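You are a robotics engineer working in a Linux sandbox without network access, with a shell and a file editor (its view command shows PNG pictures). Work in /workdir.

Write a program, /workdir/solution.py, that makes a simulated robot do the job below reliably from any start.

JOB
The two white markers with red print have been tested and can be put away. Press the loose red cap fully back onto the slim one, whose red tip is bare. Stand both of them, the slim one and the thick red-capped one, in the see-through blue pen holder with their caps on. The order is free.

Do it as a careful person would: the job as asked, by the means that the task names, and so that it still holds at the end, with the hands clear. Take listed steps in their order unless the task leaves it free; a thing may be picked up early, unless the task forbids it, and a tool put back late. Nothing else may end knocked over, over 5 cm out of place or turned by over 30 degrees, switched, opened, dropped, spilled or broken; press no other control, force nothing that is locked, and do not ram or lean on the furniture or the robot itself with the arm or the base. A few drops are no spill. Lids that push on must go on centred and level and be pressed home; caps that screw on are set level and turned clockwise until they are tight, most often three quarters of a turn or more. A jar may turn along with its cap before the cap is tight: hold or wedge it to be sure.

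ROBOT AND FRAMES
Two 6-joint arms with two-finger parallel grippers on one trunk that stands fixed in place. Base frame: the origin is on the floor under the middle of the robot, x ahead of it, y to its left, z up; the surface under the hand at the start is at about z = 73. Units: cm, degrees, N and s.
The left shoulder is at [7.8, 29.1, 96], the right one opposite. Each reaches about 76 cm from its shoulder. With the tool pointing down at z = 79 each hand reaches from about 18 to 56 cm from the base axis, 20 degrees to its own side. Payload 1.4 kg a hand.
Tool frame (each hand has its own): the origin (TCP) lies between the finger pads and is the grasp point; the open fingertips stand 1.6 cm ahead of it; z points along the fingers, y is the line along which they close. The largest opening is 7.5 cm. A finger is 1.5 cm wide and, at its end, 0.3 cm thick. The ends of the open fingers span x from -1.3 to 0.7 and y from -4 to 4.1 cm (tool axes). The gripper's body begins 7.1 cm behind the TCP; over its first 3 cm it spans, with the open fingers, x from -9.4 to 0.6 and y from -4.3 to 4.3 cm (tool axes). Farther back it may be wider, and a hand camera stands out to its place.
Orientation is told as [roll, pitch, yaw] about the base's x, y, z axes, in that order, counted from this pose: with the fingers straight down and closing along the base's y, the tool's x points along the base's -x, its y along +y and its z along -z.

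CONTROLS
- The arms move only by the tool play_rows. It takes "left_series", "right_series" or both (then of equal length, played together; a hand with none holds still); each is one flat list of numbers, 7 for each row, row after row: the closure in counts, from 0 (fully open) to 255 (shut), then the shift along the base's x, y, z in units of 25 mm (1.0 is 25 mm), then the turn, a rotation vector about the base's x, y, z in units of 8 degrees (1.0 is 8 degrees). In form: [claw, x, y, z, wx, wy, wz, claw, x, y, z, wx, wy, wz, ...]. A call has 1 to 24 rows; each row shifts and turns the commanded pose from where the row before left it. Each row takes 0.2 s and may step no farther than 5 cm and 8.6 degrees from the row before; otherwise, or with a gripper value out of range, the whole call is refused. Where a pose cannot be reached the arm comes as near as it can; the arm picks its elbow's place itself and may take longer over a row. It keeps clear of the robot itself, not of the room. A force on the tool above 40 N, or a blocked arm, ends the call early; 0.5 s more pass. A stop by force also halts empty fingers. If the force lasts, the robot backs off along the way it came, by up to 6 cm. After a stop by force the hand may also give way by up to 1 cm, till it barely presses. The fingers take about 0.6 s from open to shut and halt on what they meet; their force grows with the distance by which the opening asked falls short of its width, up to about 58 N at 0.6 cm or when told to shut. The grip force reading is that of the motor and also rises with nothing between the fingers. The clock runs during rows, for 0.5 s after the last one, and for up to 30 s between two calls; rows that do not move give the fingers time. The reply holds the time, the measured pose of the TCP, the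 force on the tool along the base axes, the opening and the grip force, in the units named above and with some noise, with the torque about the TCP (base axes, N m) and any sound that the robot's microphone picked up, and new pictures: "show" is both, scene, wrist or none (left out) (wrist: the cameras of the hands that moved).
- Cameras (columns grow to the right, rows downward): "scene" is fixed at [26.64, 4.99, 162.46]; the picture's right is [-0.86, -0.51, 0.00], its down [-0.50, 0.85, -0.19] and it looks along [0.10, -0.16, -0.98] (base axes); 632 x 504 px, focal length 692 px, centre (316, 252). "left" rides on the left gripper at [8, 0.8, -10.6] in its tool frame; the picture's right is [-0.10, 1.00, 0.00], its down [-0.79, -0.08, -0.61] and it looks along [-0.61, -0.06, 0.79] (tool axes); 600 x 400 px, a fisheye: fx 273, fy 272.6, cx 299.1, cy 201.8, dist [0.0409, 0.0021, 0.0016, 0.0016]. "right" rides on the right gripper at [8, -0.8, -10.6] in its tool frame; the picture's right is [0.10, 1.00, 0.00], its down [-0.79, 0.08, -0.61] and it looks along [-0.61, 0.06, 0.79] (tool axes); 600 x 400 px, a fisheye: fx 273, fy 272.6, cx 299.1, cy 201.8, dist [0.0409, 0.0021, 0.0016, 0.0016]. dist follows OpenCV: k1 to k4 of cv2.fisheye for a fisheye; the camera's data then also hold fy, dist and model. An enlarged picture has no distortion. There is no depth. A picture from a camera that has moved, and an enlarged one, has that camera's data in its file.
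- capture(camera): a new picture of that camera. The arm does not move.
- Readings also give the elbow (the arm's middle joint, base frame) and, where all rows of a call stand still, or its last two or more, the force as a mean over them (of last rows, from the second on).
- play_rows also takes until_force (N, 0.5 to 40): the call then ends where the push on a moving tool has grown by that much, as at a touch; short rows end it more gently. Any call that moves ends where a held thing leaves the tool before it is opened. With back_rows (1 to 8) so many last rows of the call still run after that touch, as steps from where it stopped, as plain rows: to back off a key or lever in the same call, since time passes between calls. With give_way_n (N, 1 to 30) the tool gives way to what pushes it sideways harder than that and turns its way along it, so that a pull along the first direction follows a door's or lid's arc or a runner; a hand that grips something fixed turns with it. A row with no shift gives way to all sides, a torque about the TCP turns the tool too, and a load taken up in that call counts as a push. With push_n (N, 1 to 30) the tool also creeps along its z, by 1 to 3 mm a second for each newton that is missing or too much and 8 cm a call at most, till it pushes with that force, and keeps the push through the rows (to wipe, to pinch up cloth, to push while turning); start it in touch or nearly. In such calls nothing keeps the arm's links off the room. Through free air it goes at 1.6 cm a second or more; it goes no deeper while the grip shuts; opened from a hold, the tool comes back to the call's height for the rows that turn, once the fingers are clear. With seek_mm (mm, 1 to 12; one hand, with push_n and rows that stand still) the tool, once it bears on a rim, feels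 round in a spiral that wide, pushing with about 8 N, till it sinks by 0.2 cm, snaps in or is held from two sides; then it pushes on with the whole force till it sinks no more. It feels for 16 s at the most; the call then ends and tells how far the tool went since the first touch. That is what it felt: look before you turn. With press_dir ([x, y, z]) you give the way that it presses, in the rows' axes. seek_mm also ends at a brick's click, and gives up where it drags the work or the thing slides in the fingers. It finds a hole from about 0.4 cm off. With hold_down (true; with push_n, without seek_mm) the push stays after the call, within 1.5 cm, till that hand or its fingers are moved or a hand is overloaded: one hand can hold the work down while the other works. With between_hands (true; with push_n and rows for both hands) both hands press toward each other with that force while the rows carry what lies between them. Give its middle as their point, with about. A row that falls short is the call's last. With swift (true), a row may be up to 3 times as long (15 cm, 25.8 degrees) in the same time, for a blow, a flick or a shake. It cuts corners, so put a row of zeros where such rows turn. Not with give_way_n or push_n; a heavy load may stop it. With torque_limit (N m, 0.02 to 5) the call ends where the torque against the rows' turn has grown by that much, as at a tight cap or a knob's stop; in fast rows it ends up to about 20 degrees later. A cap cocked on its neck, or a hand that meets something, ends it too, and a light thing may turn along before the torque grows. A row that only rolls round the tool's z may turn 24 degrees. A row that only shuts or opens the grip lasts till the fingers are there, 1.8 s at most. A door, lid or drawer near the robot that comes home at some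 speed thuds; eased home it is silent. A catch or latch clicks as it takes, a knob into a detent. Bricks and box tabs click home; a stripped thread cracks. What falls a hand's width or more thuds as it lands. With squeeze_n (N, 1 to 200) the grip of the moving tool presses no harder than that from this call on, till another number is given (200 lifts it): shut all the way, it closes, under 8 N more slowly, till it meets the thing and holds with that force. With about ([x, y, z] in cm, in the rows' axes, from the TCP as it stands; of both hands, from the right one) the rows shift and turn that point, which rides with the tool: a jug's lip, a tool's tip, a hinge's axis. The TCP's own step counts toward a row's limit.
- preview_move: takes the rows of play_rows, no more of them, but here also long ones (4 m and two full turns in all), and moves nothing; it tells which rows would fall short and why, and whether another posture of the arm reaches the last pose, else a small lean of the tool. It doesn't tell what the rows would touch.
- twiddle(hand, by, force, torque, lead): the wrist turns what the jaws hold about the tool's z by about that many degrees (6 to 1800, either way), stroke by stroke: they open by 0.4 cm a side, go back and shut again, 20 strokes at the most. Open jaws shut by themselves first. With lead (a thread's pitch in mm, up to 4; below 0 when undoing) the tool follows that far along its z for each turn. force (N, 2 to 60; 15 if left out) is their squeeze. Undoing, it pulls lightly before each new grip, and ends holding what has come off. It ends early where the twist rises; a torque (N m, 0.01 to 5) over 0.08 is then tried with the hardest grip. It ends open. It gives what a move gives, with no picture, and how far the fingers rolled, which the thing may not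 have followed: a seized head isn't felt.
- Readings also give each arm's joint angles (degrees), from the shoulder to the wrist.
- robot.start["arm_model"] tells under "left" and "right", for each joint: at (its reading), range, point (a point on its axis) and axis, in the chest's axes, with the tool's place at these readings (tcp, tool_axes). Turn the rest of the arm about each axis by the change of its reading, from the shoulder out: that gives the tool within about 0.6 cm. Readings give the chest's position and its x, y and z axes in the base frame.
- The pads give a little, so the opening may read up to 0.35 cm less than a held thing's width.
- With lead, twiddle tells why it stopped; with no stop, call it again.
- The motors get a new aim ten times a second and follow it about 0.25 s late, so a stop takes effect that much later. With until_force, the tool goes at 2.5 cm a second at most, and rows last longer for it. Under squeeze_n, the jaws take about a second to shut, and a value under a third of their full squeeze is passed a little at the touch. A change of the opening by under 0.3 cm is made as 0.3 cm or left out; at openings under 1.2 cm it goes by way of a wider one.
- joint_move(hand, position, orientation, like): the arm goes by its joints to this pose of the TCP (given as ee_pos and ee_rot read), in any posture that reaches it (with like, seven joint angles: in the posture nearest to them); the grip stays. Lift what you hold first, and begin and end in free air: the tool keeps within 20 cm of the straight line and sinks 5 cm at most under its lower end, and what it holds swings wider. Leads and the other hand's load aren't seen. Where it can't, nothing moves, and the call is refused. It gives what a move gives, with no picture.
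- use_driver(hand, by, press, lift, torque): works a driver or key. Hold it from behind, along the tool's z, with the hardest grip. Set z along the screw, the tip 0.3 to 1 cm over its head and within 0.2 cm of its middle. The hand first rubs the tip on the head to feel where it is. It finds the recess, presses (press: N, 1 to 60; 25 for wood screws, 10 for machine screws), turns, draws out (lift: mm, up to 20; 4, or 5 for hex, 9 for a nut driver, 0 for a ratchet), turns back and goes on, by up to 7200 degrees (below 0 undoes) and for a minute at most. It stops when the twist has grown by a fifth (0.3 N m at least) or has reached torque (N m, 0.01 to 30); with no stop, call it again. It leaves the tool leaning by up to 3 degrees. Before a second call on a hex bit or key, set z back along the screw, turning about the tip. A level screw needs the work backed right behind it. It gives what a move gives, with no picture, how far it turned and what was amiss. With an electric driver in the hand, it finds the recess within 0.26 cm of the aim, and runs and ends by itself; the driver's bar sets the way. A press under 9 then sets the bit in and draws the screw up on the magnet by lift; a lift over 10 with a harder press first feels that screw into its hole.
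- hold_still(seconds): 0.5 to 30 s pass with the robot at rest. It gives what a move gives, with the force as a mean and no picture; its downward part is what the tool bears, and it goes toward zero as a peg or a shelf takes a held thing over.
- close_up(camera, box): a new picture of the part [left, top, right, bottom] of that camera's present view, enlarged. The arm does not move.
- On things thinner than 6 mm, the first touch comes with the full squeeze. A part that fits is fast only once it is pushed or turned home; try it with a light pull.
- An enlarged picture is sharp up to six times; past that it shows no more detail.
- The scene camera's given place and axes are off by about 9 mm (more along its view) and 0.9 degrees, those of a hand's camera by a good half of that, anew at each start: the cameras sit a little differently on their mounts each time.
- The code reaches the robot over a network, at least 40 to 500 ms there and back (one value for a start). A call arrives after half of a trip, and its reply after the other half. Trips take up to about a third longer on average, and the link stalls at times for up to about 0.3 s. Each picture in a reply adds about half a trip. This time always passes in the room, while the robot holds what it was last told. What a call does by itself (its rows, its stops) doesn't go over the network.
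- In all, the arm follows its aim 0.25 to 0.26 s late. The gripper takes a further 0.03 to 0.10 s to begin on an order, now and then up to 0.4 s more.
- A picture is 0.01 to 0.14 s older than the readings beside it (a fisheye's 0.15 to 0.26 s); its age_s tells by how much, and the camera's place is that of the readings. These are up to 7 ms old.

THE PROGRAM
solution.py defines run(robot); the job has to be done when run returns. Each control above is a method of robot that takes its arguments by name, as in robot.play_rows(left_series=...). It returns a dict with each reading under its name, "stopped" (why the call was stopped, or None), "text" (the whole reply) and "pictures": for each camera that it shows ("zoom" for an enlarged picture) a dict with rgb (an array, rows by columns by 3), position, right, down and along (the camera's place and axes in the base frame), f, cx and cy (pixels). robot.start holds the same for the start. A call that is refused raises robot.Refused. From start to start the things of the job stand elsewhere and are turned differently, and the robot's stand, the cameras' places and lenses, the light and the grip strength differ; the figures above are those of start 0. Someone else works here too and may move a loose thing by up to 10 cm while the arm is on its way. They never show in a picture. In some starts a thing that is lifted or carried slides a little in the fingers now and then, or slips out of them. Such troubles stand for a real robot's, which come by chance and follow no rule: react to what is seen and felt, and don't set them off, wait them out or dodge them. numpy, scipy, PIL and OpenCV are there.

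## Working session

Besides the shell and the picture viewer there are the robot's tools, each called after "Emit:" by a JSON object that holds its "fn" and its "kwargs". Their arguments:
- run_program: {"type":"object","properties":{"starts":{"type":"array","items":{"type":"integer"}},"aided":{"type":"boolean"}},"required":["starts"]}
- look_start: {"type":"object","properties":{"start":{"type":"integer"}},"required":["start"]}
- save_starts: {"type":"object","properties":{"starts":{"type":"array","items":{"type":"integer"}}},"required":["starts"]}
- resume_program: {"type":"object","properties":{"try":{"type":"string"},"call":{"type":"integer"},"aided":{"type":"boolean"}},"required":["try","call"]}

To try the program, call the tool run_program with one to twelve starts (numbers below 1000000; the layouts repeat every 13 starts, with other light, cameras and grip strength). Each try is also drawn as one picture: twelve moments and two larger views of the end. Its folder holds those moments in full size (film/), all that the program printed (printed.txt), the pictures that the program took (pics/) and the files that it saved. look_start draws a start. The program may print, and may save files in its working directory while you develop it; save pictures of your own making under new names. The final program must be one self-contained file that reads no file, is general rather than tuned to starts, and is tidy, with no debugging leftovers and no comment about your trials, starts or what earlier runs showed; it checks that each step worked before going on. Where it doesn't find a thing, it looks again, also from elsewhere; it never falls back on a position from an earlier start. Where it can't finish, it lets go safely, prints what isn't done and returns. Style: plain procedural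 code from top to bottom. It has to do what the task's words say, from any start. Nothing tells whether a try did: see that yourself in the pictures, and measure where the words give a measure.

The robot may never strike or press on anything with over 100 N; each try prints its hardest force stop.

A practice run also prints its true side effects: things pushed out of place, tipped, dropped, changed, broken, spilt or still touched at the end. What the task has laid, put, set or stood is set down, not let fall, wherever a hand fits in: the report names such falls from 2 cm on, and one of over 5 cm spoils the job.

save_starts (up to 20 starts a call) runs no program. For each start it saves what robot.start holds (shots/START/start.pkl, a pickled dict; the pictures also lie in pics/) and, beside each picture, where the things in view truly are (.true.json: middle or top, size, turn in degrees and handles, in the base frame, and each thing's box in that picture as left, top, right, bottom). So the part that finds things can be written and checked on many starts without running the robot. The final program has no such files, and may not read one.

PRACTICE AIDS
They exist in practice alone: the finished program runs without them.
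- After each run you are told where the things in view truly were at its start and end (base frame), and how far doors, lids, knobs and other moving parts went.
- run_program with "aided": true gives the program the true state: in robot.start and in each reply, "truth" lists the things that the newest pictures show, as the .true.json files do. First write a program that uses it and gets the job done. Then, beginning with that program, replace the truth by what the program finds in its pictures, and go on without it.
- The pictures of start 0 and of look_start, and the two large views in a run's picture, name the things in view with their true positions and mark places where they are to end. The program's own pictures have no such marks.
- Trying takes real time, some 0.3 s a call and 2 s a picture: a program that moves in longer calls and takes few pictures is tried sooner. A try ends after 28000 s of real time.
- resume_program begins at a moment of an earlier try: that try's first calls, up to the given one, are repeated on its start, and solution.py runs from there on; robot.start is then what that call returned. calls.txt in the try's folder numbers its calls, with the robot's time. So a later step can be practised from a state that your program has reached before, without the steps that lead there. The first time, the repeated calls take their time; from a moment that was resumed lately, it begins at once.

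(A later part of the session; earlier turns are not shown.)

```bash
cd /workdir && cat src/b_vision.py
```

```text
# ---------------------------------------------------------------- pictures

def camera_axes(view):
    return np.array([view["right"], view["down"], view["along"]], float)


def project(view, points):
    c = (np.asarray(points, float) - view["position"]) @ camera_axes(view).T
    x, y, z = c[..., 0], c[..., 1], c[..., 2]
    if view.get("model") == "fisheye":
        r = np.hypot(x, y) + 1e-9
        t = np.arctan2(r, z)
        k, t2 = view["dist"], t * t
        scale = t * (1 + t2 * (k[0] + t2 * (k[1] + t2 * (k[2] + t2 * k[3])))) / r
    else:
        scale = 1 / np.maximum(z, 1e-3)
    return np.stack([view["cx"] + view["f"] * scale * x, view["cy"] + view.get("fy", view["f"]) * scale * y], -1)


def on_plane(view, pixel, height):
    """Where the ray through a pixel meets the level plane at that height; None if it does not."""
    x, y = (pixel[0] - view["cx"]) / view["f"], (pixel[1] - view["cy"]) / view.get("fy", view["f"])
    ray = np.array([x, y, 1.0])
    if view.get("model") == "fisheye":
        r = np.hypot(x, y) + 1e-9
        t = r
        for _ in range(5):
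            t = r / np.polyval([*view["dist"][::-1], 1], t * t)
        ray = np.array([x / r * np.sin(t), y / r * np.sin(t), np.cos(t)])
    ray = unit(ray @ camera_axes(view))
    if ray[2] > -0.2:
        return None
    return view["position"] + ray * (height - view["position"][2]) / ray[2]


def in_picture(view, points, border=0):
    pixels = project(view, points)
    size = np.array(view["rgb"].shape[1::-1])
    return np.all((pixels >= border) & (pixels <= size - 1 - border), -1)


def make_view(picture):
    """A picture with its maps: kind (red, pale, either), tone (brightness, two hues), blue, its sheen, and wood."""
    view = dict(picture, position=np.array(picture["position"], float), blurred={})
    r, g, b = cv2.split(cv2.GaussianBlur(picture["rgb"].astype(np.float32), (0, 0), 0.6))
    wood = (b < 0.6 * g) & (r > 0.95 * g) & (r < 1.75 * g) & (r > 25)
    level = float(np.median(r[wood])) if wood.mean() > 0.03 else 90.0
    red = ramp((r - g - 0.6 * np.maximum(g - b, 0) - 1.8 * np.maximum(b - g, 0)) / (r + 12), 0.12, 0.34)
    pale = ramp(np.minimum(b, r * 1.25) / (np.maximum(r, b / 1.25) + 5), 0.45, 0.75) * ramp(g / level, 0.35, 0.7)
    pale *= (1 - red) * ramp(r / (g + 5), 1.65, 1.35)
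    teal = ramp((b - r) / (b + 25), 0.05, 0.17) * ramp((g - r) / (b + 25), 0.02, 0.1) * ramp(g / (b + 1), 0.55, 0.68)
    view["kind"] = np.dstack([red, pale, np.minimum(red + pale, 1)])
    view["tone"] = np.dstack([np.log(r + g + 25), 1.5 * np.log((b + 20) / (g + 20)), 1.5 * np.log((r + 20) / (g + 20))])
    view["blue"] = teal
    view["sheen"] = np.log(15 + np.minimum(np.minimum(b, 1.4 * g), 0.6 * b + 3 * np.maximum(b - r, 0)))
    view["wood"] = wood.astype(np.float32)
    view["level"] = level
    return view


def pixel_size(view, point):
    """Centimetres to a pixel at that point."""
    offset = point - view["position"]
    if view.get("model") == "fisheye":
        return np.linalg.norm(offset) / view["f"]
    return abs(offset @ view["along"]) / view["f"]


def sample(view, maps, points, blur):
    """The values of these maps at points in space, blurred by so many pixels."""
    step = int(np.clip(np.round(2 * np.log2(max(blur, 0.1))), -2, 9))
    pixels = project(view, points).astype(np.float32)
    values = []
    for name in maps:
        if (name, step) not in view["blurred"]:
            view["blurred"][name, step] = cv2.GaussianBlur(view[name].astype(np.float32), (0, 0), 2 ** (step / 2))
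        values.append(cv2.remap(view["blurred"][name, step], pixels[..., 0], pixels[..., 1], cv2.INTER_LINEAR,
                                borderMode=cv2.BORDER_REPLICATE))
    return values


def level_grid(xs, ys, height):
    x, y = np.meshgrid(xs, ys, indexing="ij")
    return np.dstack([x, y, np.full(x.shape, height)])


def optimise(score, spread, bands, first, prior=0.004):
    """Maximise score(offsets, band) by narrowing a cloud of guesses, band by band."""
    rng = np.random.default_rng(0)
    spread = np.asarray(spread, float)
    n = len(spread)
    mean, root = np.zeros(n), np.eye(n)
    for i, band in enumerate(bands):
        for j in range(7 if i < len(bands) - 1 else 11):
            z = mean + rng.standard_normal((first if i + j == 0 else 220, n)) @ root.T
            z[0] = mean
            best = z[np.argsort(prior * np.sum(z * z, 1) - score(z * spread, band))[:24]]
            offsets = best - (mean if i + j else best[:6].mean(0))
            covariance = offsets.T @ offsets / len(best)
            if i + j:
                covariance = 0.75 * covariance + 0.25 * root @ root.T
            mean, root = best[:12 if i + j else 6].mean(0), np.linalg.cholesky(covariance + 1e-8 * np.eye(n))
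        root = root * 1.5
    return mean * spread, float(score(mean[None] * spread, bands[-1])[0])


def mount_error(view, pose):
    """How far a hand's camera sits from its given place, in the tool frame, by where it sees the dark open fingers."""
    edge = np.concatenate([a + (b - a) * (np.arange(8)[:, None] + 0.5) / 8 for a, b in zip(FINGER, FINGER[1:])])
    ways, mirror = np.repeat(np.diff(FINGER, axis=0), 8, 0), np.array([1, -1, 1])
    points = pose[0] + np.r_[edge, edge * mirror] @ pose[1].T
    outward = unit(np.cross(points - view["position"], np.r_[ways, -ways * mirror] @ pose[1].T))
    pixel = pixel_size(view, pose[0])

    def contrast(x, band):
        shifted = points - (x @ pose[1].T)[:, None]
        outer, inner = (sample(view, ["rgb"], shifted + side * band * outward, 0.5 * band / pixel)[0].sum(-1) for side in (1, -1))
        return np.mean((outer - inner) / (outer + inner + 30), 1)

    error, score = optimise(contrast, [0.4] * 3, [0.4, 0.2, 0.1, 0.06], 800, 0.001)
    debug("mount", error, score)
    return error if score > 0.25 else np.zeros(3)


# ---------------------------------------------------------------- markers and the cap in a picture

def outline(name, spacing):
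    """Probes on a shape's outline: s, radius, sideways part, part along the axis, colour, is a seam, weight."""
    pieces = SHAPES[name]
    probes = []
    for s0, s1, r0, r1, colour in pieces:
        n = max(1, int(round((s1 - s0) / spacing)))
        weight = (s1 - s0) / n * (2 if r0 < 0.2 else 1)
        for t in (np.arange(n) + 0.5) / n:
            probes += [(s0 + t * (s1 - s0), r0 + t * (r1 - r0), side, 0, colour, 0, weight) for side in (-1, 1)]
    rims = [(0.0, pieces[0][2], -1, pieces[0][4], 0), (pieces[-1][1], pieces[-1][3], 1, pieces[-1][4], 0)]
    if len(pieces) > 1:
        rims.append((pieces[-1][0], pieces[-1][2], -1, RED, 1))
    for s, radius, way, colour, seam in rims:
        for a in np.radians([-40, -15, 15, 40]):
            probes.append((s, radius, np.sin(a), way * np.cos(a), colour, seam, 0.35 if radius < 0.2 or name == "cap" else 0.7))
    return np.array(probes)


def outline_points(view, probes, feet, axes):
    """For each guess and each probe: the point on the outline as this camera sees it, and the way out there."""
    s, radius, side, end, _, seam = (probes[:, i][None, :, None] for i in range(6))
    axes = axes[:, None]
    centres = feet[:, None] + axes * s
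    rays = unit(centres - view["position"])
    sideways = unit(np.cross(axes, rays))
    away = np.where((seam > 0) | (end * np.sum(axes * rays, -1, keepdims=True) > 0), 1, -1)
    points = centres + radius * (side * sideways + np.abs(end) * away * np.cross(axes, sideways))
    flat = np.where(end == 0, 1, np.abs(np.sum(axes * rays, -1, keepdims=True)))
    return points, unit(flat * side * sideways + end * np.cross(rays, sideways))


def outline_scores(view, probes, feet, axes, band):
    """For each guess and each probe: is there an edge, with the thing's colour on its inner side?"""
    points, normals = outline_points(view, probes, feet, axes)
    pixel = pixel_size(view, points[0].mean(0))
    band = max(band, 1.2 * pixel)
    depth = np.minimum(band, np.maximum(probes[:, 1], 0.3 * np.abs(probes[:, 3])))[:, None]
    inner, inner_tone = sample(view, ("kind", "tone"), points - normals * depth, 0.5 * band / pixel)
    outer, outer_tone = sample(view, ("kind", "tone"), points + normals * band, 0.5 * band / pixel)
    index, colour = np.arange(len(probes)), probes[:, 4].astype(int)
    inner, outer = inner[:, index, colour], outer[:, index, colour]
    step = np.maximum(np.linalg.norm(inner_tone - outer_tone, axis=-1) - 0.08, 0)
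    edge = step / (step + 0.25) * np.where(colour == RED, 0.7 * inner, 0.35 + 0.55 * inner)
    return edge + (1 - edge) * np.maximum(inner - outer, 0)


def snap_to_edges(view, probes, placed, x, spread):
    """Refine the offsets x by least squares on the picture's nearest edges, with the spread as what was known before."""
    for _ in range(3):
        nudged = x + np.r_[np.zeros((1, len(x))), np.diag(0.01 * spread)]
        points, normals = outline_points(view, probes, *placed(nudged))
        pixel = pixel_size(view, points[0].mean(0))
        reach = max(0.13, 3 * pixel)
        steps = np.linspace(-reach, reach, 25)
        profile = sample(view, ["rgb"], points[0][:, None] + normals[0][:, None] * steps[:, None], 0.012 / pixel + 0.5)[0]
        slope = np.linalg.norm(np.gradient(profile, axis=1), axis=-1) * np.cos(steps / reach)
        peak = np.maximum(slope - 0.65 * slope.max(1, keepdims=True), 0) + 1e-9
        misses = peak @ steps / peak.sum(1)
        trust = probes[:, 6] / probes[:, 6].sum() * outline_scores(view, probes, *placed(x[None]), 0.12)[0]
        # The last unknown is by how much all edges seem to lie too far out.
        slopes = np.c_[100 * np.sum((points[1:] - points[0]) * normals[0], -1).T, np.full(len(probes), 0.012)]
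        before, step, noise = np.r_[x / (spread + 1e-9), 0], np.zeros(len(x) + 1), 0.015 + 0.4 * pixel
        for _ in range(5):
            weights = 12 * trust / (noise ** 2 + 0.5 * (misses - slopes @ step) ** 2)
            step = np.linalg.solve(slopes.T * weights @ slopes + np.eye(len(step)), slopes.T * weights @ misses - before)
        x = x + step[:-1] * spread
    debug_edges(probes, misses - slopes[:, :-1] @ step[:-1], trust)
    return x


def fit_thing(view, guess, shift, swing, bands, normal=None, span=None, pivot=None):
    """Fit a shape to a picture, or only its part within span.

    shift: the spread of its place (cm) along its axis, along normal and square to both;
    swing: the spread of its axis (degrees) in the last two directions, about pivot. normal is level if left out."""
    debug_args(view, guess, shift, swing, bands, normal, span, pivot)
    name, axis = guess["name"], guess["axis"]
    span = span or (0, LENGTH[name])
    probes = outline(name, (span[1] - span[0]) / 26)
    keep = (probes[:, 0] >= span[0]) & (probes[:, 0] <= span[1])
    shown = keep & in_picture(view, guess["foot"] + probes[:, :1] * axis, 3)
    if probes[shown, 6].sum() < 0.4 * probes[keep, 6].sum():
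        return dict(guess, score=0.0)
    probes = probes[shown]
    weights = probes[:, 6] / probes[:, 6].sum()
    pivot = pivot or weights @ probes[:, 0]
    if normal is None:
        normal = [0, 1, 0] if stands(guess) else np.cross(UP, axis)
    directions, spread = frame(axis, normal).T, np.array([*shift, *swing], float)

    def placed(x):
        axes = unit(axis + np.radians(x[:, 3:]) @ directions[1:])
        return along(guess, pivot) + x[:, :3] @ directions - pivot * axes, axes

    def scores(x, band):
        return outline_scores(view, probes, *placed(x), band) @ weights

    x, score = optimise(scores, spread, bands, 1500 if max(shift) < 1 else 4000)
    snapped = snap_to_edges(view, probes, placed, x, spread)[None]
    feet, axes = placed(snapped if scores(snapped, bands[-1])[0] > 0.75 * score else x[None])
    debug_fit(view, [make_thing(name, feet[0], axes[0], score)], name)
    return make_thing(name, feet[0], axes[0], score)


def fit_upright_marker(view, guess):
    """Fit a marker that hangs by its cap: first the red seam, then the white body, which may hardly stand out."""
    seam = SHAPES[guess["name"]][-1][0]
    normal = np.cross(UP, along(guess, seam) - view["position"])
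    cap = fit_thing(view, guess, [1.3, 1.6, 0.0], [1, 0], [0.8, 0.45, 0.25, 0.12], normal, (seam, seam + 1.5))
    guess = dict(guess, foot=along(cap, seam) - seam * guess["axis"])
    marker = fit_thing(view, guess, [0.08, 0.06, 0.6], [3.5, 1], [0.16, 0.12, 0.08], normal, (0, seam + 1.5), seam)
    debug("   seam", cap["score"], "body", marker["score"])
    return marker if cap["score"] > SEEN else dict(marker, score=0.0)


def mouth_first(view, cap):
    """The lying cap with its axis from the wider end, its mouth, to the closed one."""
    sideways = unit(np.cross(cap["axis"], middle(cap) - view["position"]))
    radii = np.linspace(0.45, 0.85, 41)
    widths = []
    for stations in (np.linspace(0.1, 0.25, 5), CAP_LENGTH - np.linspace(0.1, 0.25, 5)):
        lines = [along(cap, stations[:, None, None]) + side * sideways * radii[:, None] for side in (-1, 1)]
        slopes = [np.linalg.norm(np.gradient(sample(view, ["tone"], line, 1)[0][..., 1:].mean(0), axis=0), axis=-1) for line in lines]
        widths.append(sum(radii[np.argmax(slope)] for slope in slopes))
    debug("   widths", widths)
    return cap if widths[0] >= widths[1] else dict(cap, foot=along(cap, CAP_LENGTH), axis=-cap["axis"])


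def clip_direction(view, cap):
    """The way from a standing cap's axis to its clip, whose top shows as a red speck with two sharp sides."""
    ring = heading(np.arange(0, 360, 3.0))
    points = along(cap, 3.9) + np.linspace(0.65, 0.95, 9)[:, None, None] * ring
    red = sample(view, ["rgb"], points, 0.02 / pixel_size(view, cap["foot"]))[0] @ [1, -1, 0]
    rise = np.roll(red, -1, 1) - np.roll(red, 1, 1)
    return ring[np.argmax(np.maximum(np.minimum(np.roll(rise, 5, 1), -np.roll(rise, -5, 1)), 0).mean(0))]


def red_spots(view, height):
    """Places at that height where the picture shows something red, the largest first."""
    _, _, stats, centres = cv2.connectedComponentsWithStats((view["kind"][..., RED] > 0.55).astype(np.uint8))
    spots = []
    for i in 1 + np.argsort(-stats[1:, 4]):
        point = on_plane(view, centres[i], height)
        if point is not None and 12 < point[0] < 75 and abs(point[1]) < 50:
            if stats[i, 4] >= 2 and 0.06 < stats[i, 4] * pixel_size(view, point) ** 2 < 16:
                spots.append(point)
    return spots[:14]


def rough_guesses(view, name, standing):
    """Likely places of a thing on the desk, one for each red spot, the best first."""
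    probes = outline(name, 0.7)
    weights = probes[:, 6] / probes[:, 6].sum()
    guesses = []
    for spot in red_spots(view, DESK + (CAP_LENGTH / 2 if standing else RADIUS[name])):
        if standing:
            feet = spot + level_grid(np.linspace(-1, 1, 9), np.linspace(-1, 1, 9), -CAP_LENGTH / 2).reshape(-1, 3)
            axes = np.tile(UP, (len(feet), 1))
        else:
            a, s, d = map(np.ravel, np.meshgrid(np.arange(0, 360, 5.0), np.arange(0.2, LENGTH[name], 0.6), [-0.2, 0.2]))
            axes = heading(a)
            feet = spot - axes * s[:, None] + heading(a + 90) * d[:, None]
        scores = outline_scores(view, probes, feet, axes, 0.4) @ weights
        best = int(np.argmax(scores))
        guesses.append(make_thing(name, feet[best], axes[best], float(scores[best])))
    distinct = []
    for guess in sorted(guesses, key=lambda g: -g["score"]):
        if all(np.linalg.norm(middle(guess) - middle(other)) > 1.5 for other in distinct):
            distinct.append(guess)
    return distinct


# ---------------------------------------------------------------- the holder and the free desk in a picture

def blue_spots(view):
    """Places where the picture shows much of the holder's blue, the bluest first."""
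    grid = level_grid(np.arange(15, 80, 0.5), np.arange(-45, 45, 0.5), RIM - 2)
    blue = sample(view, ["blue"], grid, 0.5)[0] * in_picture(view, grid)
    density = cv2.GaussianBlur(blue, (0, 0), 4)
    peaks = np.argwhere((density == cv2.dilate(density, np.ones((17, 17)))) & (density > 0.05))
    return [grid[i, j] + 2 * UP for i, j in sorted(peaks, key=lambda at: -density[tuple(at)])[:3]]


def cross_marks():
    """Points on the dividers' top edges, from the middle of the holder's rim."""
    spokes = [heading(a) * r for a in SPOKES for r in np.linspace(0.7, 3.8, 8)]
    return np.array(spokes + [heading(a + side) * SPOKE_LENGTH for a in SPOKES for side in (-8, -5, 5, 8)])


def fit_holder(view, centre, reach, doubt, known_spin=None):
    """The middle of the holder's rim, its turn and its axis, from the thin blue lines of the dividers' top edges.

    doubt: the spread of the camera's tilt (degrees)."""
    debug_args(view, centre, reach, doubt, known_spin)
    pixel, marks = pixel_size(view, centre), cross_marks()
    disc = cv2.getStructuringElement(cv2.MORPH_ELLIPSE, (max(5, int(0.45 / pixel) | 1),) * 2)
    lines = ramp(cv2.morphologyEx(view["sheen"], cv2.MORPH_TOPHAT, disc), 0.02, 0.1) * cv2.dilate(view["blue"], disc)
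    view = dict(view, lines=np.pad(lines[1:-1, 1:-1], 1), blurred={})

    def match(points, band):
        return np.tanh(2.5 * np.sqrt(band / 0.05) * sample(view, ["lines"], points, band / pixel)[0]).mean(1)

    offsets = np.arange(-reach, reach, 0.25)
    grid = level_grid(centre[0] + offsets, centre[1] + offsets, RIM).reshape(-1, 3)
    spins = np.arange(0, 90, 4.0) if known_spin is None else known_spin + np.arange(-12, 13, 4.0)
    scores = np.array([match(grid[:, None] + marks[:32] @ turn(UP, spin).T, 0.1) for spin in spins])
    starts, best = [], None
    for _ in range(3):
        i, j = np.unravel_index(np.argmax(scores), scores.shape)
        starts += [(grid[j], spins[i] + quarter) for quarter in ((0, 90, 180, 270) if known_spin is None else [0])]
        scores[:, np.linalg.norm(grid - grid[j], axis=1) < 0.7] = 0
    for top, spin in starts:
        shifts = np.array([[1, 0, 0], [0, 1, 0], unit(top - view["position"])])

        def score(x, band):
            R = Rotation.from_rotvec(np.radians(x[:, 3:])).as_matrix() @ turn(UP, spin)
            points = (top + x[:, :3] @ shifts)[:, None] + marks @ R.transpose(0, 2, 1)
            return (match(points, band) + sample(view, ["lines"], points, 1.5 * band / pixel)[0].mean(1)) / 1.9

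        x, value = optimise(score, [0.2, 0.2, 2, doubt, doubt, 3], [0.2, 0.1, 0.05], 800)
        if best is None or value > best["score"]:
            best = {"top": top + x[:3] @ shifts, "spin": spin + x[5], "score": value,
                    "axis": Rotation.from_rotvec(np.radians([x[3], x[4], 0])).apply(UP)}
    debug_fit(view, [best], "holder")
    return best


def free_desk(view, things):
    """For cells of half a centimetre, the distance to the nearest one that is neither bare desk nor one of these things."""
    wood = view["wood"].copy()
    for thing in things:
        a, b = project(view, ends(thing)).astype(int).tolist()
        cv2.line(wood, a, b, 1.0, int(3.4 / pixel_size(view, thing["foot"])))
    grid = level_grid(np.arange(0, 80, 0.5), np.arange(-50, 50, 0.5), DESK)
    bare = sample({**view, "wood": wood, "blurred": {}}, ["wood"], grid, 0.4 / pixel_size(view, grid[70, 100]))[0] > 0.5
    return 0.5 * cv2.distanceTransform((bare & in_picture(view, grid)).astype(np.uint8), cv2.DIST_L2, 5)
```

```bash
cd /workdir && cat src/c_motion.py src/d_look.py
```

```text
# ---------------------------------------------------------------- the arms

PAD = np.array([-0.3, 0.0, 1.0])  # tool frame: where the fingertips hold a round thing
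OPENING = 4.0  # of the fingers, to take a thing or let it go
SAG = 1.5  # a hand may hang this much lower than it reads
BLOCKED = 3.0  # a hand that trails its aim by more than this is held up


def link_angles(arm, pose):
    """The six angles of the arm's links for a pose of the tool; NaN out of reach."""
    p, R = pose
    wrist = p + R @ arm["wrist"] - arm["base"]
    bearing = np.arctan2(wrist[1], wrist[0])
    out = np.array([np.cos(bearing), np.sin(bearing), 0.0])
    z = R[:, 2]
    pitch = np.arctan2(z @ out, z[2]) % (2 * np.pi)
    upper, fore, last = arm["links"]
    r, h = wrist @ out - arm["shoulder"] - last * np.sin(pitch), wrist[2] - last * np.cos(pitch)
    d = np.hypot(r, h)
    if not abs(upper - fore) < d < upper + fore:
        return np.full(6, np.nan)
    shoulder = np.arctan2(r, h) - np.arccos((upper ** 2 + d ** 2 - fore ** 2) / (2 * upper * d))
    elbow = np.pi - np.arccos((upper ** 2 + fore ** 2 - d ** 2) / (2 * upper * fore))
    unrolled = out * np.cos(pitch) - UP * np.sin(pitch)
    swing = np.arcsin(np.clip(z[1] * out[0] - z[0] * out[1], -1, 1))
    roll = np.arctan2(-unrolled @ R[:, 1], unrolled @ R[:, 0])
    return np.degrees([bearing, shoulder, elbow, pitch - shoulder - elbow, swing, roll])


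def make_arm(start, hand):
    model = start["arm_model"][hand]
    chest, origin = np.array(start["chest axes"]).T, np.array(start["chest position"])
    points = np.array(model["point"])[JOINTS] @ chest.T + origin
    axes = unit(np.array(model["axis"])[JOINTS] @ chest.T)
    pose = chest @ model["tcp"] + origin, Rotation.from_matrix(chest @ np.array(model["tool_axes"]).T).as_matrix()
    wrist, z = points[5] + axes[5] * ((points[4] - points[5]) @ axes[5]), pose[1][:, 2]
    arm = {"at": np.array(model["at"])[JOINTS], "range": np.array(model["range"])[JOINTS], "points": points,
           "axes": axes, "pose": pose, "wrist": pose[1].T @ (wrist - pose[0]),
           "base": np.r_[points[0, :2], points[1, 2]], "shoulder": np.linalg.norm((points[1] - points[0])[:2]),
           "links": np.linalg.norm(np.diff([points[1], points[2], points[3], wrist], axis=0), axis=1),
           "sign": np.sign([axes[0, 2], 1, 1, 1, axes[4] @ np.cross(z, axes[1]), axes[5] @ z])}
    arm["zero"] = arm["at"] - arm["sign"] * link_angles(arm, pose)
    return arm


def joints_for(hand, pose):
    arm = state["arm"][hand]
    return arm["zero"] + arm["sign"] * link_angles(arm, pose)


def chain(hand, joints):
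    """The tool's pose at these joint angles, and each joint's place and axis."""
    arm = state["arm"][hand]
    turns = Rotation.from_rotvec(arm["axes"] * np.radians(joints - arm["at"])[:, None]).as_matrix()
    R, t, points, axes = np.eye(3), np.zeros(3), [], []
    for point, axis, Q in zip(arm["points"], arm["axes"], turns):
        points.append(R @ point + t)
        axes.append(R @ axis)
        R, t = R @ Q, t + R @ (point - Q @ point)
    return (R @ arm["pose"][0] + t, R @ arm["pose"][1]), np.array(points), np.array(axes)


def joint_margin(hand, pose):
    """Degrees to the nearest joint limit. An almost straight elbow counts for less, since it has little reach to give."""
    joints, limits = joints_for(hand, pose), state["arm"][hand]["range"]
    margins = np.r_[joints - limits[:, 0], limits[:, 1] - joints, ((joints[2] - limits[2, 0]) / 12) ** 2 - 4]
    return -99.0 if np.isnan(margins).any() else float(margins.min())


def hand_pose(hand):
    reply = state["reply"]
    R = Rotation.from_euler("xyz", reply[hand + "_ee_rot"], degrees=True).as_matrix() @ DOWN
    return np.array(reply[hand + "_ee_pos"], float), R


def joint_lag(hand):
    """By how much each joint's aim leads the joint."""
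    return joints_for(hand, state["aim"][hand]) - joints_for(hand, hand_pose(hand))


def nudged(hand, pose, degrees):
    """The pose with each joint turned on by so much."""
    joints = joints_for(hand, pose)
    if np.isnan(joints).any():
        return pose
    (p0, R0), (p, R) = chain(hand, joints)[0], chain(hand, joints + degrees)[0]
    return pose[0] + p - p0, R @ R0.T @ pose[1]


def finger_gap(hand):
    return float(state["reply"][hand + "_finger_gap"])


def in_hand(hand):
    """The held thing in the base frame."""
    return to_base(state["held"][hand], hand_pose(hand))


def pinched_at(held):
    """How far from its foot the fingers have a thing."""
    return (PAD - held["foot"]) @ held["axis"]


def hangs(hand):
    """Does the hand have a marker by the end of its cap? Then it has to keep it plumb."""
    return bool(state["held"][hand]) and pinched_at(state["held"][hand]) > NECK


def raised(pose, height):
    return pose[0] + UP * height, pose[1]


def drawn_back(pose, distance):
    return pose[0] - distance * pose[1][:, 2], pose[1]


def other_hand(hand):
    return HANDS[1 - HANDS.index(hand)]


# ---------------------------------------------------------------- keeping clear

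def hand_spheres(gap, held=None):
    """The hand as spheres (x, y, z, radius) in the tool frame; the first two are the fingertips."""
    finger = [(-0.3, 1.0, 0.3), (0.0, -0.5, 0.5), (-1.2, -0.5, 0.5), (-0.1, -2.3, 0.75), (-2.6, -2.3, 0.6),
              (-0.4, -4.2, 1.05), (-2.6, -4.2, 1.0), (-4.8, -4.2, 0.9)] + [(x, -6.1, 1.3) for x in (-0.6, -3.1, -5.6, -8.1)]
    spheres = [(x, side * (gap / 2 + r), z, r) for x, z, r in finger for side in (-1, 1)]
    spheres += [(x, y, -8.4, 1.5) for x in (-0.8, -3.2, -5.6, -8.0) for y in (-2.9, 0, 2.9)]
    spheres += [(-4.4, 0, -12, 3.5), (-4.4, 0, -16.6, 5), (-4.4, 0, -23, 6), (2, 0, -12.5, 1.3), (5, 0, -12, 1.3), (8.6, 0, -11.4, 2.4)]
    if held:
        spheres += [(*along(held, s), RADIUS[held["name"]]) for s in np.linspace(0.5, LENGTH[held["name"]] - 0.5, 7)]
    return np.array(spheres)


def placed_spheres(spheres, pose):
    return pose[0] + spheres[:, :3] @ pose[1].T, spheres[:, 3]


def arm_spheres(hand, pose, spheres):
    """The hand's spheres placed at a pose, with more for the forearm and the wrist."""
    points, radii = placed_spheres(spheres, pose)
    places = chain(hand, np.nan_to_num(joints_for(hand, pose)))[1]
    return np.r_[points, np.linspace(places[2], places[3], 5), places[4:5]], np.r_[radii, 7.5, 7.5, 7.5, 6.5, 5.5, 6.0]


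def outside(out, over):
    """The distance to a block for points so far out from its side and over its top."""
    return np.where((out > 0) & (over > 0), np.hypot(out, over), np.maximum(out, over))


def clearance(points, radii, ignore=None):
    """The least distance from these spheres to the robot's plate, the wall, the holder and the job's things."""
    distances = [outside(points[:, 0] - PLATE_EDGE, points[:, 2] - PLATE_TOP), points[:, 1] - RIGHT_LIMIT]
    if state["holder"]:
        top = state["holder"]["top"]
        distances.append(outside(np.linalg.norm((points - top)[:, :2], axis=1) - HOLDER_RADIUS, points[:, 2] - RIM))
        for offset in state["stored"].values():
            distances.append(segment_distance(points, top + offset, top + offset + 1.7 * UP) - 2.0)
    for name, thing in state["things"].items():
        if name != ignore:
            distances.append(segment_distance(points, *ends(thing)) - RADIUS[name])
    return float(np.min(np.array(distances) - radii))


def distance_between(first, second):
    """The least distance between two sets of placed spheres."""
    return float(np.min(np.linalg.norm(first[0][:, None] - second[0], axis=2) - first[1][:, None] - second[1]))


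# ---------------------------------------------------------------- moving

def take_aim(hand):
    """Reckon the aim anew from where the hand is, as at the start and after a stop."""
    state["aim"][hand], state["slack"][hand] = hand_pose(hand), np.array([-SLACK, SLACK]) / 2


def trailing(hand):
    """How far the hand is from its aim."""
    return float(np.linalg.norm(state["aim"][hand][0] - hand_pose(hand)[0]))


def play(hand, poses, rest=0, **options):
    """Take the aim through these poses, a row for each. False if the arm stopped short or lost what it held."""
    rows, (p0, R0) = [], state["aim"][hand]
    for p, R in poses:
        rows.append([state["claw"][hand], *((p - p0) / 2.5), *(turn_vector(R @ R0.T) / 8)])
        p0, R0 = p, R
    rows += [[state["claw"][hand], 0, 0, 0, 0, 0, 0]] * rest
    for i in range(0, len(rows), 24):
        series = [float(v) for row in rows[i:i + 24] for v in row]
        reply = state["reply"] = state["robot"].play_rows(**{hand + "_series": series}, **options)
        state["snapped"] |= "snap" in reply["text"]
        state["aim"][hand] = poses[min(i + 24, len(poses)) - 1] if poses else (p0, R0)
        debug_reply(hand, reply)
        dropped = [side for side in HANDS if state["held"][side] and finger_gap(side) < 0.6]
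        for side in dropped:
            state["held"][side] = None
            debug("DROPPED", side)
        if reply["stopped"] or "out of reach" in reply["text"]:
            take_aim(hand)
            return False
        if dropped:
            return False
    return True


def line(start, end, step):
    """Poses along the straight line from start to end, at most step apart."""
    shift, swing = end[0] - start[0], turn_vector(end[1] @ start[1].T)
    n = int(max(np.linalg.norm(shift) / step, np.linalg.norm(swing) / 6)) + 1
    return [(start[0] + shift * i / n, Rotation.from_rotvec(np.radians(swing) * i / n).as_matrix() @ start[1])
            for i in range(1, n + 1)]


def relax(hand):
    """Stop pressing on what the hand touches."""
    return play(hand, line(state["aim"][hand], nudged(hand, hand_pose(hand), state["slack"][hand].mean(0)), 1.0))


def steer(hand, pose, step=1.0):
    """Move the hand straight to the pose. False if it is out of reach or something is in the way.

    Friction holds a joint until its aim leads it by the slack, which differs between the two ways of turning.
    The slack is taken up first, and measured anew from how the joints followed."""
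    start, lag, (low, high) = hand_pose(hand), joint_lag(hand), state["slack"][hand]
    before = joints_for(hand, start)
    way = joints_for(hand, pose) - before
    if np.isnan(way + lag).any():
        return False
    lead = np.where(way > 0.05, high, np.where(way < -0.05, low, np.clip(lag, low, high)))
    aims = line(state["aim"][hand], nudged(hand, start, lead), 3.0) if np.abs(lead - lag).max() > 0.3 else []
    if not play(hand, aims + [nudged(hand, stop, lead) for stop in line(start, pose, step)]):
        return False
    if trailing(hand) > BLOCKED:
        debug("BLOCKED steer", trailing(hand))
        relax(hand)
        return False
    moved, lag = joints_for(hand, hand_pose(hand)) - before, joint_lag(hand)
    state["slack"][hand] = np.array([np.fmin(np.where(moved < -0.1, lag, low), lag), np.fmax(np.where(moved > 0.1, lag, high), lag)])
    debug_steer(hand, pose, start)
    return True


def settle(hand, pose, tolerance=0.15, tries=3):
    """Steer the hand till it is at the pose. False if something is in the way."""
    for _ in range(tries):
        p, R = hand_pose(hand)
        if np.linalg.norm(pose[0] - p) < tolerance and np.linalg.norm(turn_vector(pose[1] @ R.T)) < 8 * tolerance:
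            break
        if not steer(hand, pose):
            return False
    return True


def rise(hand, height, step=1.5):
    return steer(hand, raised(hand_pose(hand), height), step)


def lower(hand, pose, beyond, axis=UP, step=0.4):
    """Go down the axis to the pose and at most `beyond` farther, till something bears the hand.

    Returns how far above the pose the hand came to rest; None if the arm was stopped."""
    height, held_up, free_slack = (hand_pose(hand)[0] - pose[0]) @ axis, 0.0, state["slack"][hand]
    while height > 0.15 - beyond and held_up < (1.1 if height < 0.6 else 1.8) * step:
        if not steer(hand, (pose[0] + max(height - step, -beyond) * axis, pose[1])):
            return None
        before, height = height, (hand_pose(hand)[0] - pose[0]) @ axis
        held_up = max(0.0, held_up + 0.7 * min(step, before + beyond) - max(0.0, before - height))
        if held_up == 0:
            free_slack = state["slack"][hand]
    state["slack"][hand] = free_slack
    return float(height)


def push(hand, pose, point, force):
    """Aim so far beyond the pose that the hand, held up there, presses at the point with that force (N)."""
    _, places, axes = chain(hand, joints_for(hand, hand_pose(hand)))
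    twist = np.degrees(np.cross(axes, (point - places) / 100) @ force / STIFFNESS)
    low, high = state["slack"][hand]
    return play(hand, line(state["aim"][hand], nudged(hand, pose, twist + low + (high - low) * ramp(twist, -0.3, 0.3)), 1.0))


def set_opening(hand, gap):
    """The fingers go to this opening with the hand's next move."""
    state["claw"][hand] = 255 * max(0.0, 1 - gap / 7.5)


def grip(hand, gap, squeeze=200):
    """Open the fingers to gap, or shut them with 0."""
    set_opening(hand, gap)
    play(hand, [], 2, squeeze_n=squeeze)


def joint_path(hand, poses):
    """Row-sized steps from pose to pose, even in the joints; None if one is out of reach."""
    path = []
    for a, b in zip(poses, poses[1:]):
        qa, qb = joints_for(hand, a), joints_for(hand, b)
        if np.isnan(qa + qb).any():
            return None
        if np.abs(qb - qa).max() < 0.01:
            continue
        n = int(max(np.abs(qb - qa).max() / 9, np.linalg.norm(b[0] - a[0]) / 3.5)) + 1
        while True:
            leg = [chain(hand, qa + (qb - qa) * i / n)[0] for i in range(1, n)] + [b]
            if all(np.linalg.norm(d[0] - c[0]) < 3.8 and np.trace(d[1] @ c[1].T) > 1 + 2 * np.cos(np.radians(8.4))
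                   for c, d in zip([a] + leg, leg)):
                break
            n += 1 + n // 10
        path += leg
    return path


def lifted(hand, pose, spheres, floor):
    """The pose raised till all of the hand is above floor, drawn toward the shoulder if reach needs it."""
    points, radii = placed_spheres(spheres, pose)
    p, R = raised(pose, max(0.0, floor - np.min(points[:, 2] - radii)))
    inward = unit(across(state["arm"][hand]["base"] - p, UP))
    options = [(p + inward * d, R) for d in (0, 2, 4, 7, 10, 14, -3, -6)]
    return next((o for o in options if joint_margin(hand, o) > 0), pose)


def parking_pose(hand):
    side, held = LEFTWARD[hand], state["held"][hand]
    if hangs(hand):
        return placing_pose(held, np.array([34.0, side * 8.0, DESK + 9]), UP, heading(90 - side * 65.0))
    place = [31.0, side * 24.0, 88.0] if held else [25.0, side * 30.0, 95.0]
    return np.array(place), turn([0, 1, 0], -10) @ DOWN


def travel(hand, goal):
    """Go to a pose over the things on the desk, by the shortest of a few ways that keeps clear."""
    if joint_margin(hand, goal) < 0:
        return False
    start, other = state["aim"][hand], other_hand(hand)
    spheres = hand_spheres(max(finger_gap(hand), 7.5 * (1 - state["claw"][hand] / 255)), state["held"][hand])
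    neighbour = arm_spheres(other, hand_pose(other), hand_spheres(finger_gap(other), state["held"][other]))

    def room(pose):
        points, radii = placed_spheres(spheres, pose)
        return np.array([clearance(points - SAG * UP, radii), distance_between(arm_spheres(hand, pose, spheres), neighbour),
                         np.min(points[:, 2] - radii) - DESK - 6])

    wanted = np.minimum(3.0, np.minimum(room(start), room(goal)) - 0.3)
    best, best_room = None, -np.inf
    for floor, detour in [(9, 0), (13, 0), (18, 0), (24, 0), (18, 1)]:
        stops = [start, lifted(hand, start, spheres, DESK + floor)] + [raised(parking_pose(hand), 6)] * detour
        path = joint_path(hand, stops + [lifted(hand, goal, spheres, DESK + floor), goal])
        if path is not None:
            spare = min(np.min(room(pose) - wanted) for pose in [start] + path)
            if spare > best_room:
                best, best_room = path, spare
            if spare >= 0:
                break
    debug("travel", hand, goal[0], "rows", best and len(best), "spare", best_room)
    if best_room < -1.5 or not play(hand, best):
        return False
    debug("   travel lag", trailing(hand))
    if trailing(hand) > BLOCKED:
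        debug("BLOCKED travel", trailing(hand))
        play(hand, ([start] + best)[-2:-6:-1])
        take_aim(hand)
        return False
    if len(best) > 1:
        last_way = joints_for(hand, best[-1]) - joints_for(hand, best[-2])
        width = np.clip(np.diff(state["slack"][hand], axis=0)[0], 0.5 * SLACK, 2 * SLACK)
        state["slack"][hand] = np.nan_to_num(joint_lag(hand) + width * (np.array([[0], [1]]) - ramp(last_way, -0.5, 0.5)))
    return True


def park(hand):
    if not state["held"][hand]:
        set_opening(hand, max(OPENING, finger_gap(hand)))
    if np.linalg.norm(state["aim"][hand][0] - parking_pose(hand)[0]) > 1 and not travel(hand, parking_pose(hand)):
        rise(hand, 5)
        travel(hand, parking_pose(hand))


# ---------------------------------------------------------------- looking

def mounted_view(camera, picture):
    """The view of a new picture, from where its camera truly sits."""
    view = make_view(picture)
    if camera in HANDS:
        view["position"] += hand_pose(camera)[1] @ state["mount"][camera]
    return view


def look(camera):
    reply = state["robot"].capture(camera=camera)
    debug_count(reply)
    return mounted_view(camera, reply["pictures"][camera])


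def camera_view(camera, pose=None):
    """A camera's data as it stands now, or with its hand at that pose."""
    view = state["cameras"][camera]
    if camera not in HANDS:
        return view
    (p, R), (offset, axes) = pose or hand_pose(camera), state["lens"][camera]
    right, down, ahead = axes @ R.T
    return dict(view, position=p + R @ offset, right=right, down=down, along=ahead)


def look_closely(camera, points, margin):
    """An enlarged view of these points, with margin (cm) all round; the plain view if they fill it."""
    view, points = camera_view(camera), np.array(points)
    pixels, size = project(view, points), np.array(view["rgb"].shape[1::-1])
    pad = margin / pixel_size(view, points.mean(0))
    low, high = np.maximum(pixels.min(0) - pad, 0), np.minimum(pixels.max(0) + pad, size)
    if np.min(high - low) < 12 or np.max(high - low) > 330:
        return look(camera)
    reply = state["robot"].close_up(camera=camera, box=[int(v) for v in (*low, *high)])
    debug_count(reply)
    return mounted_view(camera, reply["pictures"]["zoom"])


def viewing_pose(hand, target, bearing, slope, distance):
    """The pose from which the hand's camera sees the target along that bearing, looking down at that slope."""
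    def sight(degrees):
        return heading(bearing) * np.cos(np.radians(degrees)) - UP * np.sin(np.radians(degrees))

    offset, axes = state["lens"][hand]
    ahead, right = sight(slope - 20), heading(bearing + 90)
    R = Rotation.from_matrix(np.array([right, np.cross(ahead, right), ahead]).T @ axes).as_matrix()
    return target - distance * sight(slope) - R @ offset, R


def on_desk(thing, view):
    """The thing slid along the line of sight to where it rests on the desk."""
    name, ray = thing["name"], middle(thing) - view["position"]
    height, axis = (LENGTH[name] / 2, UP) if stands(thing) else (RADIUS[name], unit(across(thing["axis"], UP)))
    centre = view["position"] + ray * (DESK + height - view["position"][2]) / ray[2]
    return make_thing(name, centre - axis * LENGTH[name] / 2, axis, thing["score"])


def is_taken(view, guess):
    """Is the guess's red part just the sight of another thing that is known?"""
    pixel = project(view, along(guess, LENGTH[guess["name"]] - (0.4 if guess["name"] == "bare" else 2.1)))
    known = [ends(thing) for thing in state["things"].values()]
    known += [ends(in_hand(hand)) for hand in HANDS if state["held"][hand]]
    reaches = [1.3] * len(known)
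    if state["stored"] and state["holder"]:
        known.append([state["holder"]["top"] - 8 * UP, state["holder"]["top"] + 2 * UP])
        reaches.append(HOLDER_RADIUS)
    return any(segment_distance(pixel, *project(view, line)) * pixel_size(view, line[1]) < reach
               for line, reach in zip(known, reaches))


def find_thing(camera, view, name):
    """The thing as it lies or stands on the desk; None if this camera does not show it."""
    guesses = rough_guesses(view, name, False) + (rough_guesses(view, name, True) if name == "cap" else [])
    guesses = [guess for guess in guesses if guess["score"] > 0.2 and not is_taken(view, guess)]
    guesses.sort(key=lambda guess: 0.25 * stands(guess) - guess["score"])  # a standing cap's outline also fits into a lying cap
    fits = []
    for guess in guesses[:4]:
        if fits and max(fit["score"] for fit in fits) > SURE:
            break
        close = look_closely(camera, ends(guess), 2.5)
        fit = fit_thing(close, guess, [0.6, 0.5, 0.8], [2 if stands(guess) else 6, 2], [0.4, 0.2, 0.1])
        fits.append(on_desk(mouth_first(close, fit) if name == "cap" and not stands(fit) else fit, close))
        if stands(fit):
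            fits[-1]["clip"] = clip_direction(close, fit)
            debug("   clip", fits[-1]["clip"])
        debug("   find", camera, "rough", guess["score"], show(fits[-1]))
    return max((fit for fit in fits if fit["score"] > FOUND), key=lambda fit: fit["score"], default=None)


def find_holder(camera, view):
    for spot in blue_spots(view):
        close = look_closely(camera, [spot], 9)
        holder = fit_holder(close, spot, 4, 3 if camera in HANDS else 0.7)
        debug("   holder", holder)
        if holder["score"] > FOUND:
            ray = holder["top"] - close["position"]
            return dict(holder, top=holder["top"] + ray * (RIM - holder["top"][2]) / ray[2])
    return None


def lookouts():
    """Poses from which the hands' cameras see the working part of the desk."""
    return [(hand, viewing_pose(hand, np.array([x, y, DESK]), bearing, 60, 32))
            for hand, x, y, bearing in [("right", 46, -12, 20), ("left", 46, 8, -25), ("right", 56, -8, 25), ("left", 54, 18, -10)]]


def survey(names, wanted):
    """Look for the holder and these things with the scene camera; if a wanted one is missing, with the hands' too."""
    for hand in HANDS:
        park(hand)
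    state["things"], state["holder"] = {}, None
    for camera, pose in [("scene", None)] + lookouts():
        if pose and not travel(camera, pose):
            continue
        view = look(camera)
        state["holder"] = state["holder"] or find_holder(camera, view)
        for name in names:
            thing = state["things"].get(name) or find_thing(camera, view, name)
            if thing:
                state["things"][name] = thing
        if pose:
            park(camera)
        else:
            state["free"] = free_desk(view, state["things"].values())
        if state["holder"] and all(name in state["things"] for name in wanted):
            return


def check_grip(hand, sideways=0.07):
    """Measure how the held thing sits in the fingers. False if it is not there."""
    if not state["held"][hand]:
        return False
    pose = hand_pose(hand)
    guess = to_base(state["held"][hand], pose)
    view = look_closely(hand, ends(guess), 2)
    span, depth, swing = ((0, CLIP), 0.1, 1) if guess["name"] == "cap" else (None, 0.2, 2)
    fit = fit_thing(view, guess, [0.6, sideways, depth], [6 * sideways, swing], [0.4, 0.2, 0.1, 0.05], pose[1][:, 1], span)
    debug("   grip", hand, state["held"][hand], "->", to_tool(fit, pose), "gap", finger_gap(hand))
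    if fit["score"] > AS_EXPECTED:
        state["held"][hand] = to_tool(fit, pose)
    return fit["score"] > AS_EXPECTED


def offset_by_sights(sights, doubt):
    """How one upright thing is offset from another and how it leans from it, out of two views.

    Each sight (line of sight, offset, lean) counts only across its line. doubt draws the lean toward none."""
    rows, offsets, leans = [], [], []
    for ray, offset, lean in sights:
        _, upward, sideways = frame(unit(ray), UP).T
        rows += [sideways, 0.3 * upward]
        offsets += [row @ offset for row in rows[-2:]]
        leans.append(sideways @ lean)
    offset = np.linalg.lstsq(np.array(rows), np.array(offsets), rcond=None)[0]
    lean = np.linalg.lstsq(np.r_[rows[::2], doubt * np.eye(3)], np.r_[leans, 0, 0, 0], rcond=None)[0]
    debug("   offset", offset, "resid", np.array(rows) @ offset - offsets, "tilts", np.degrees(leans), "lean", np.degrees(lean))
    return offset, lean
```

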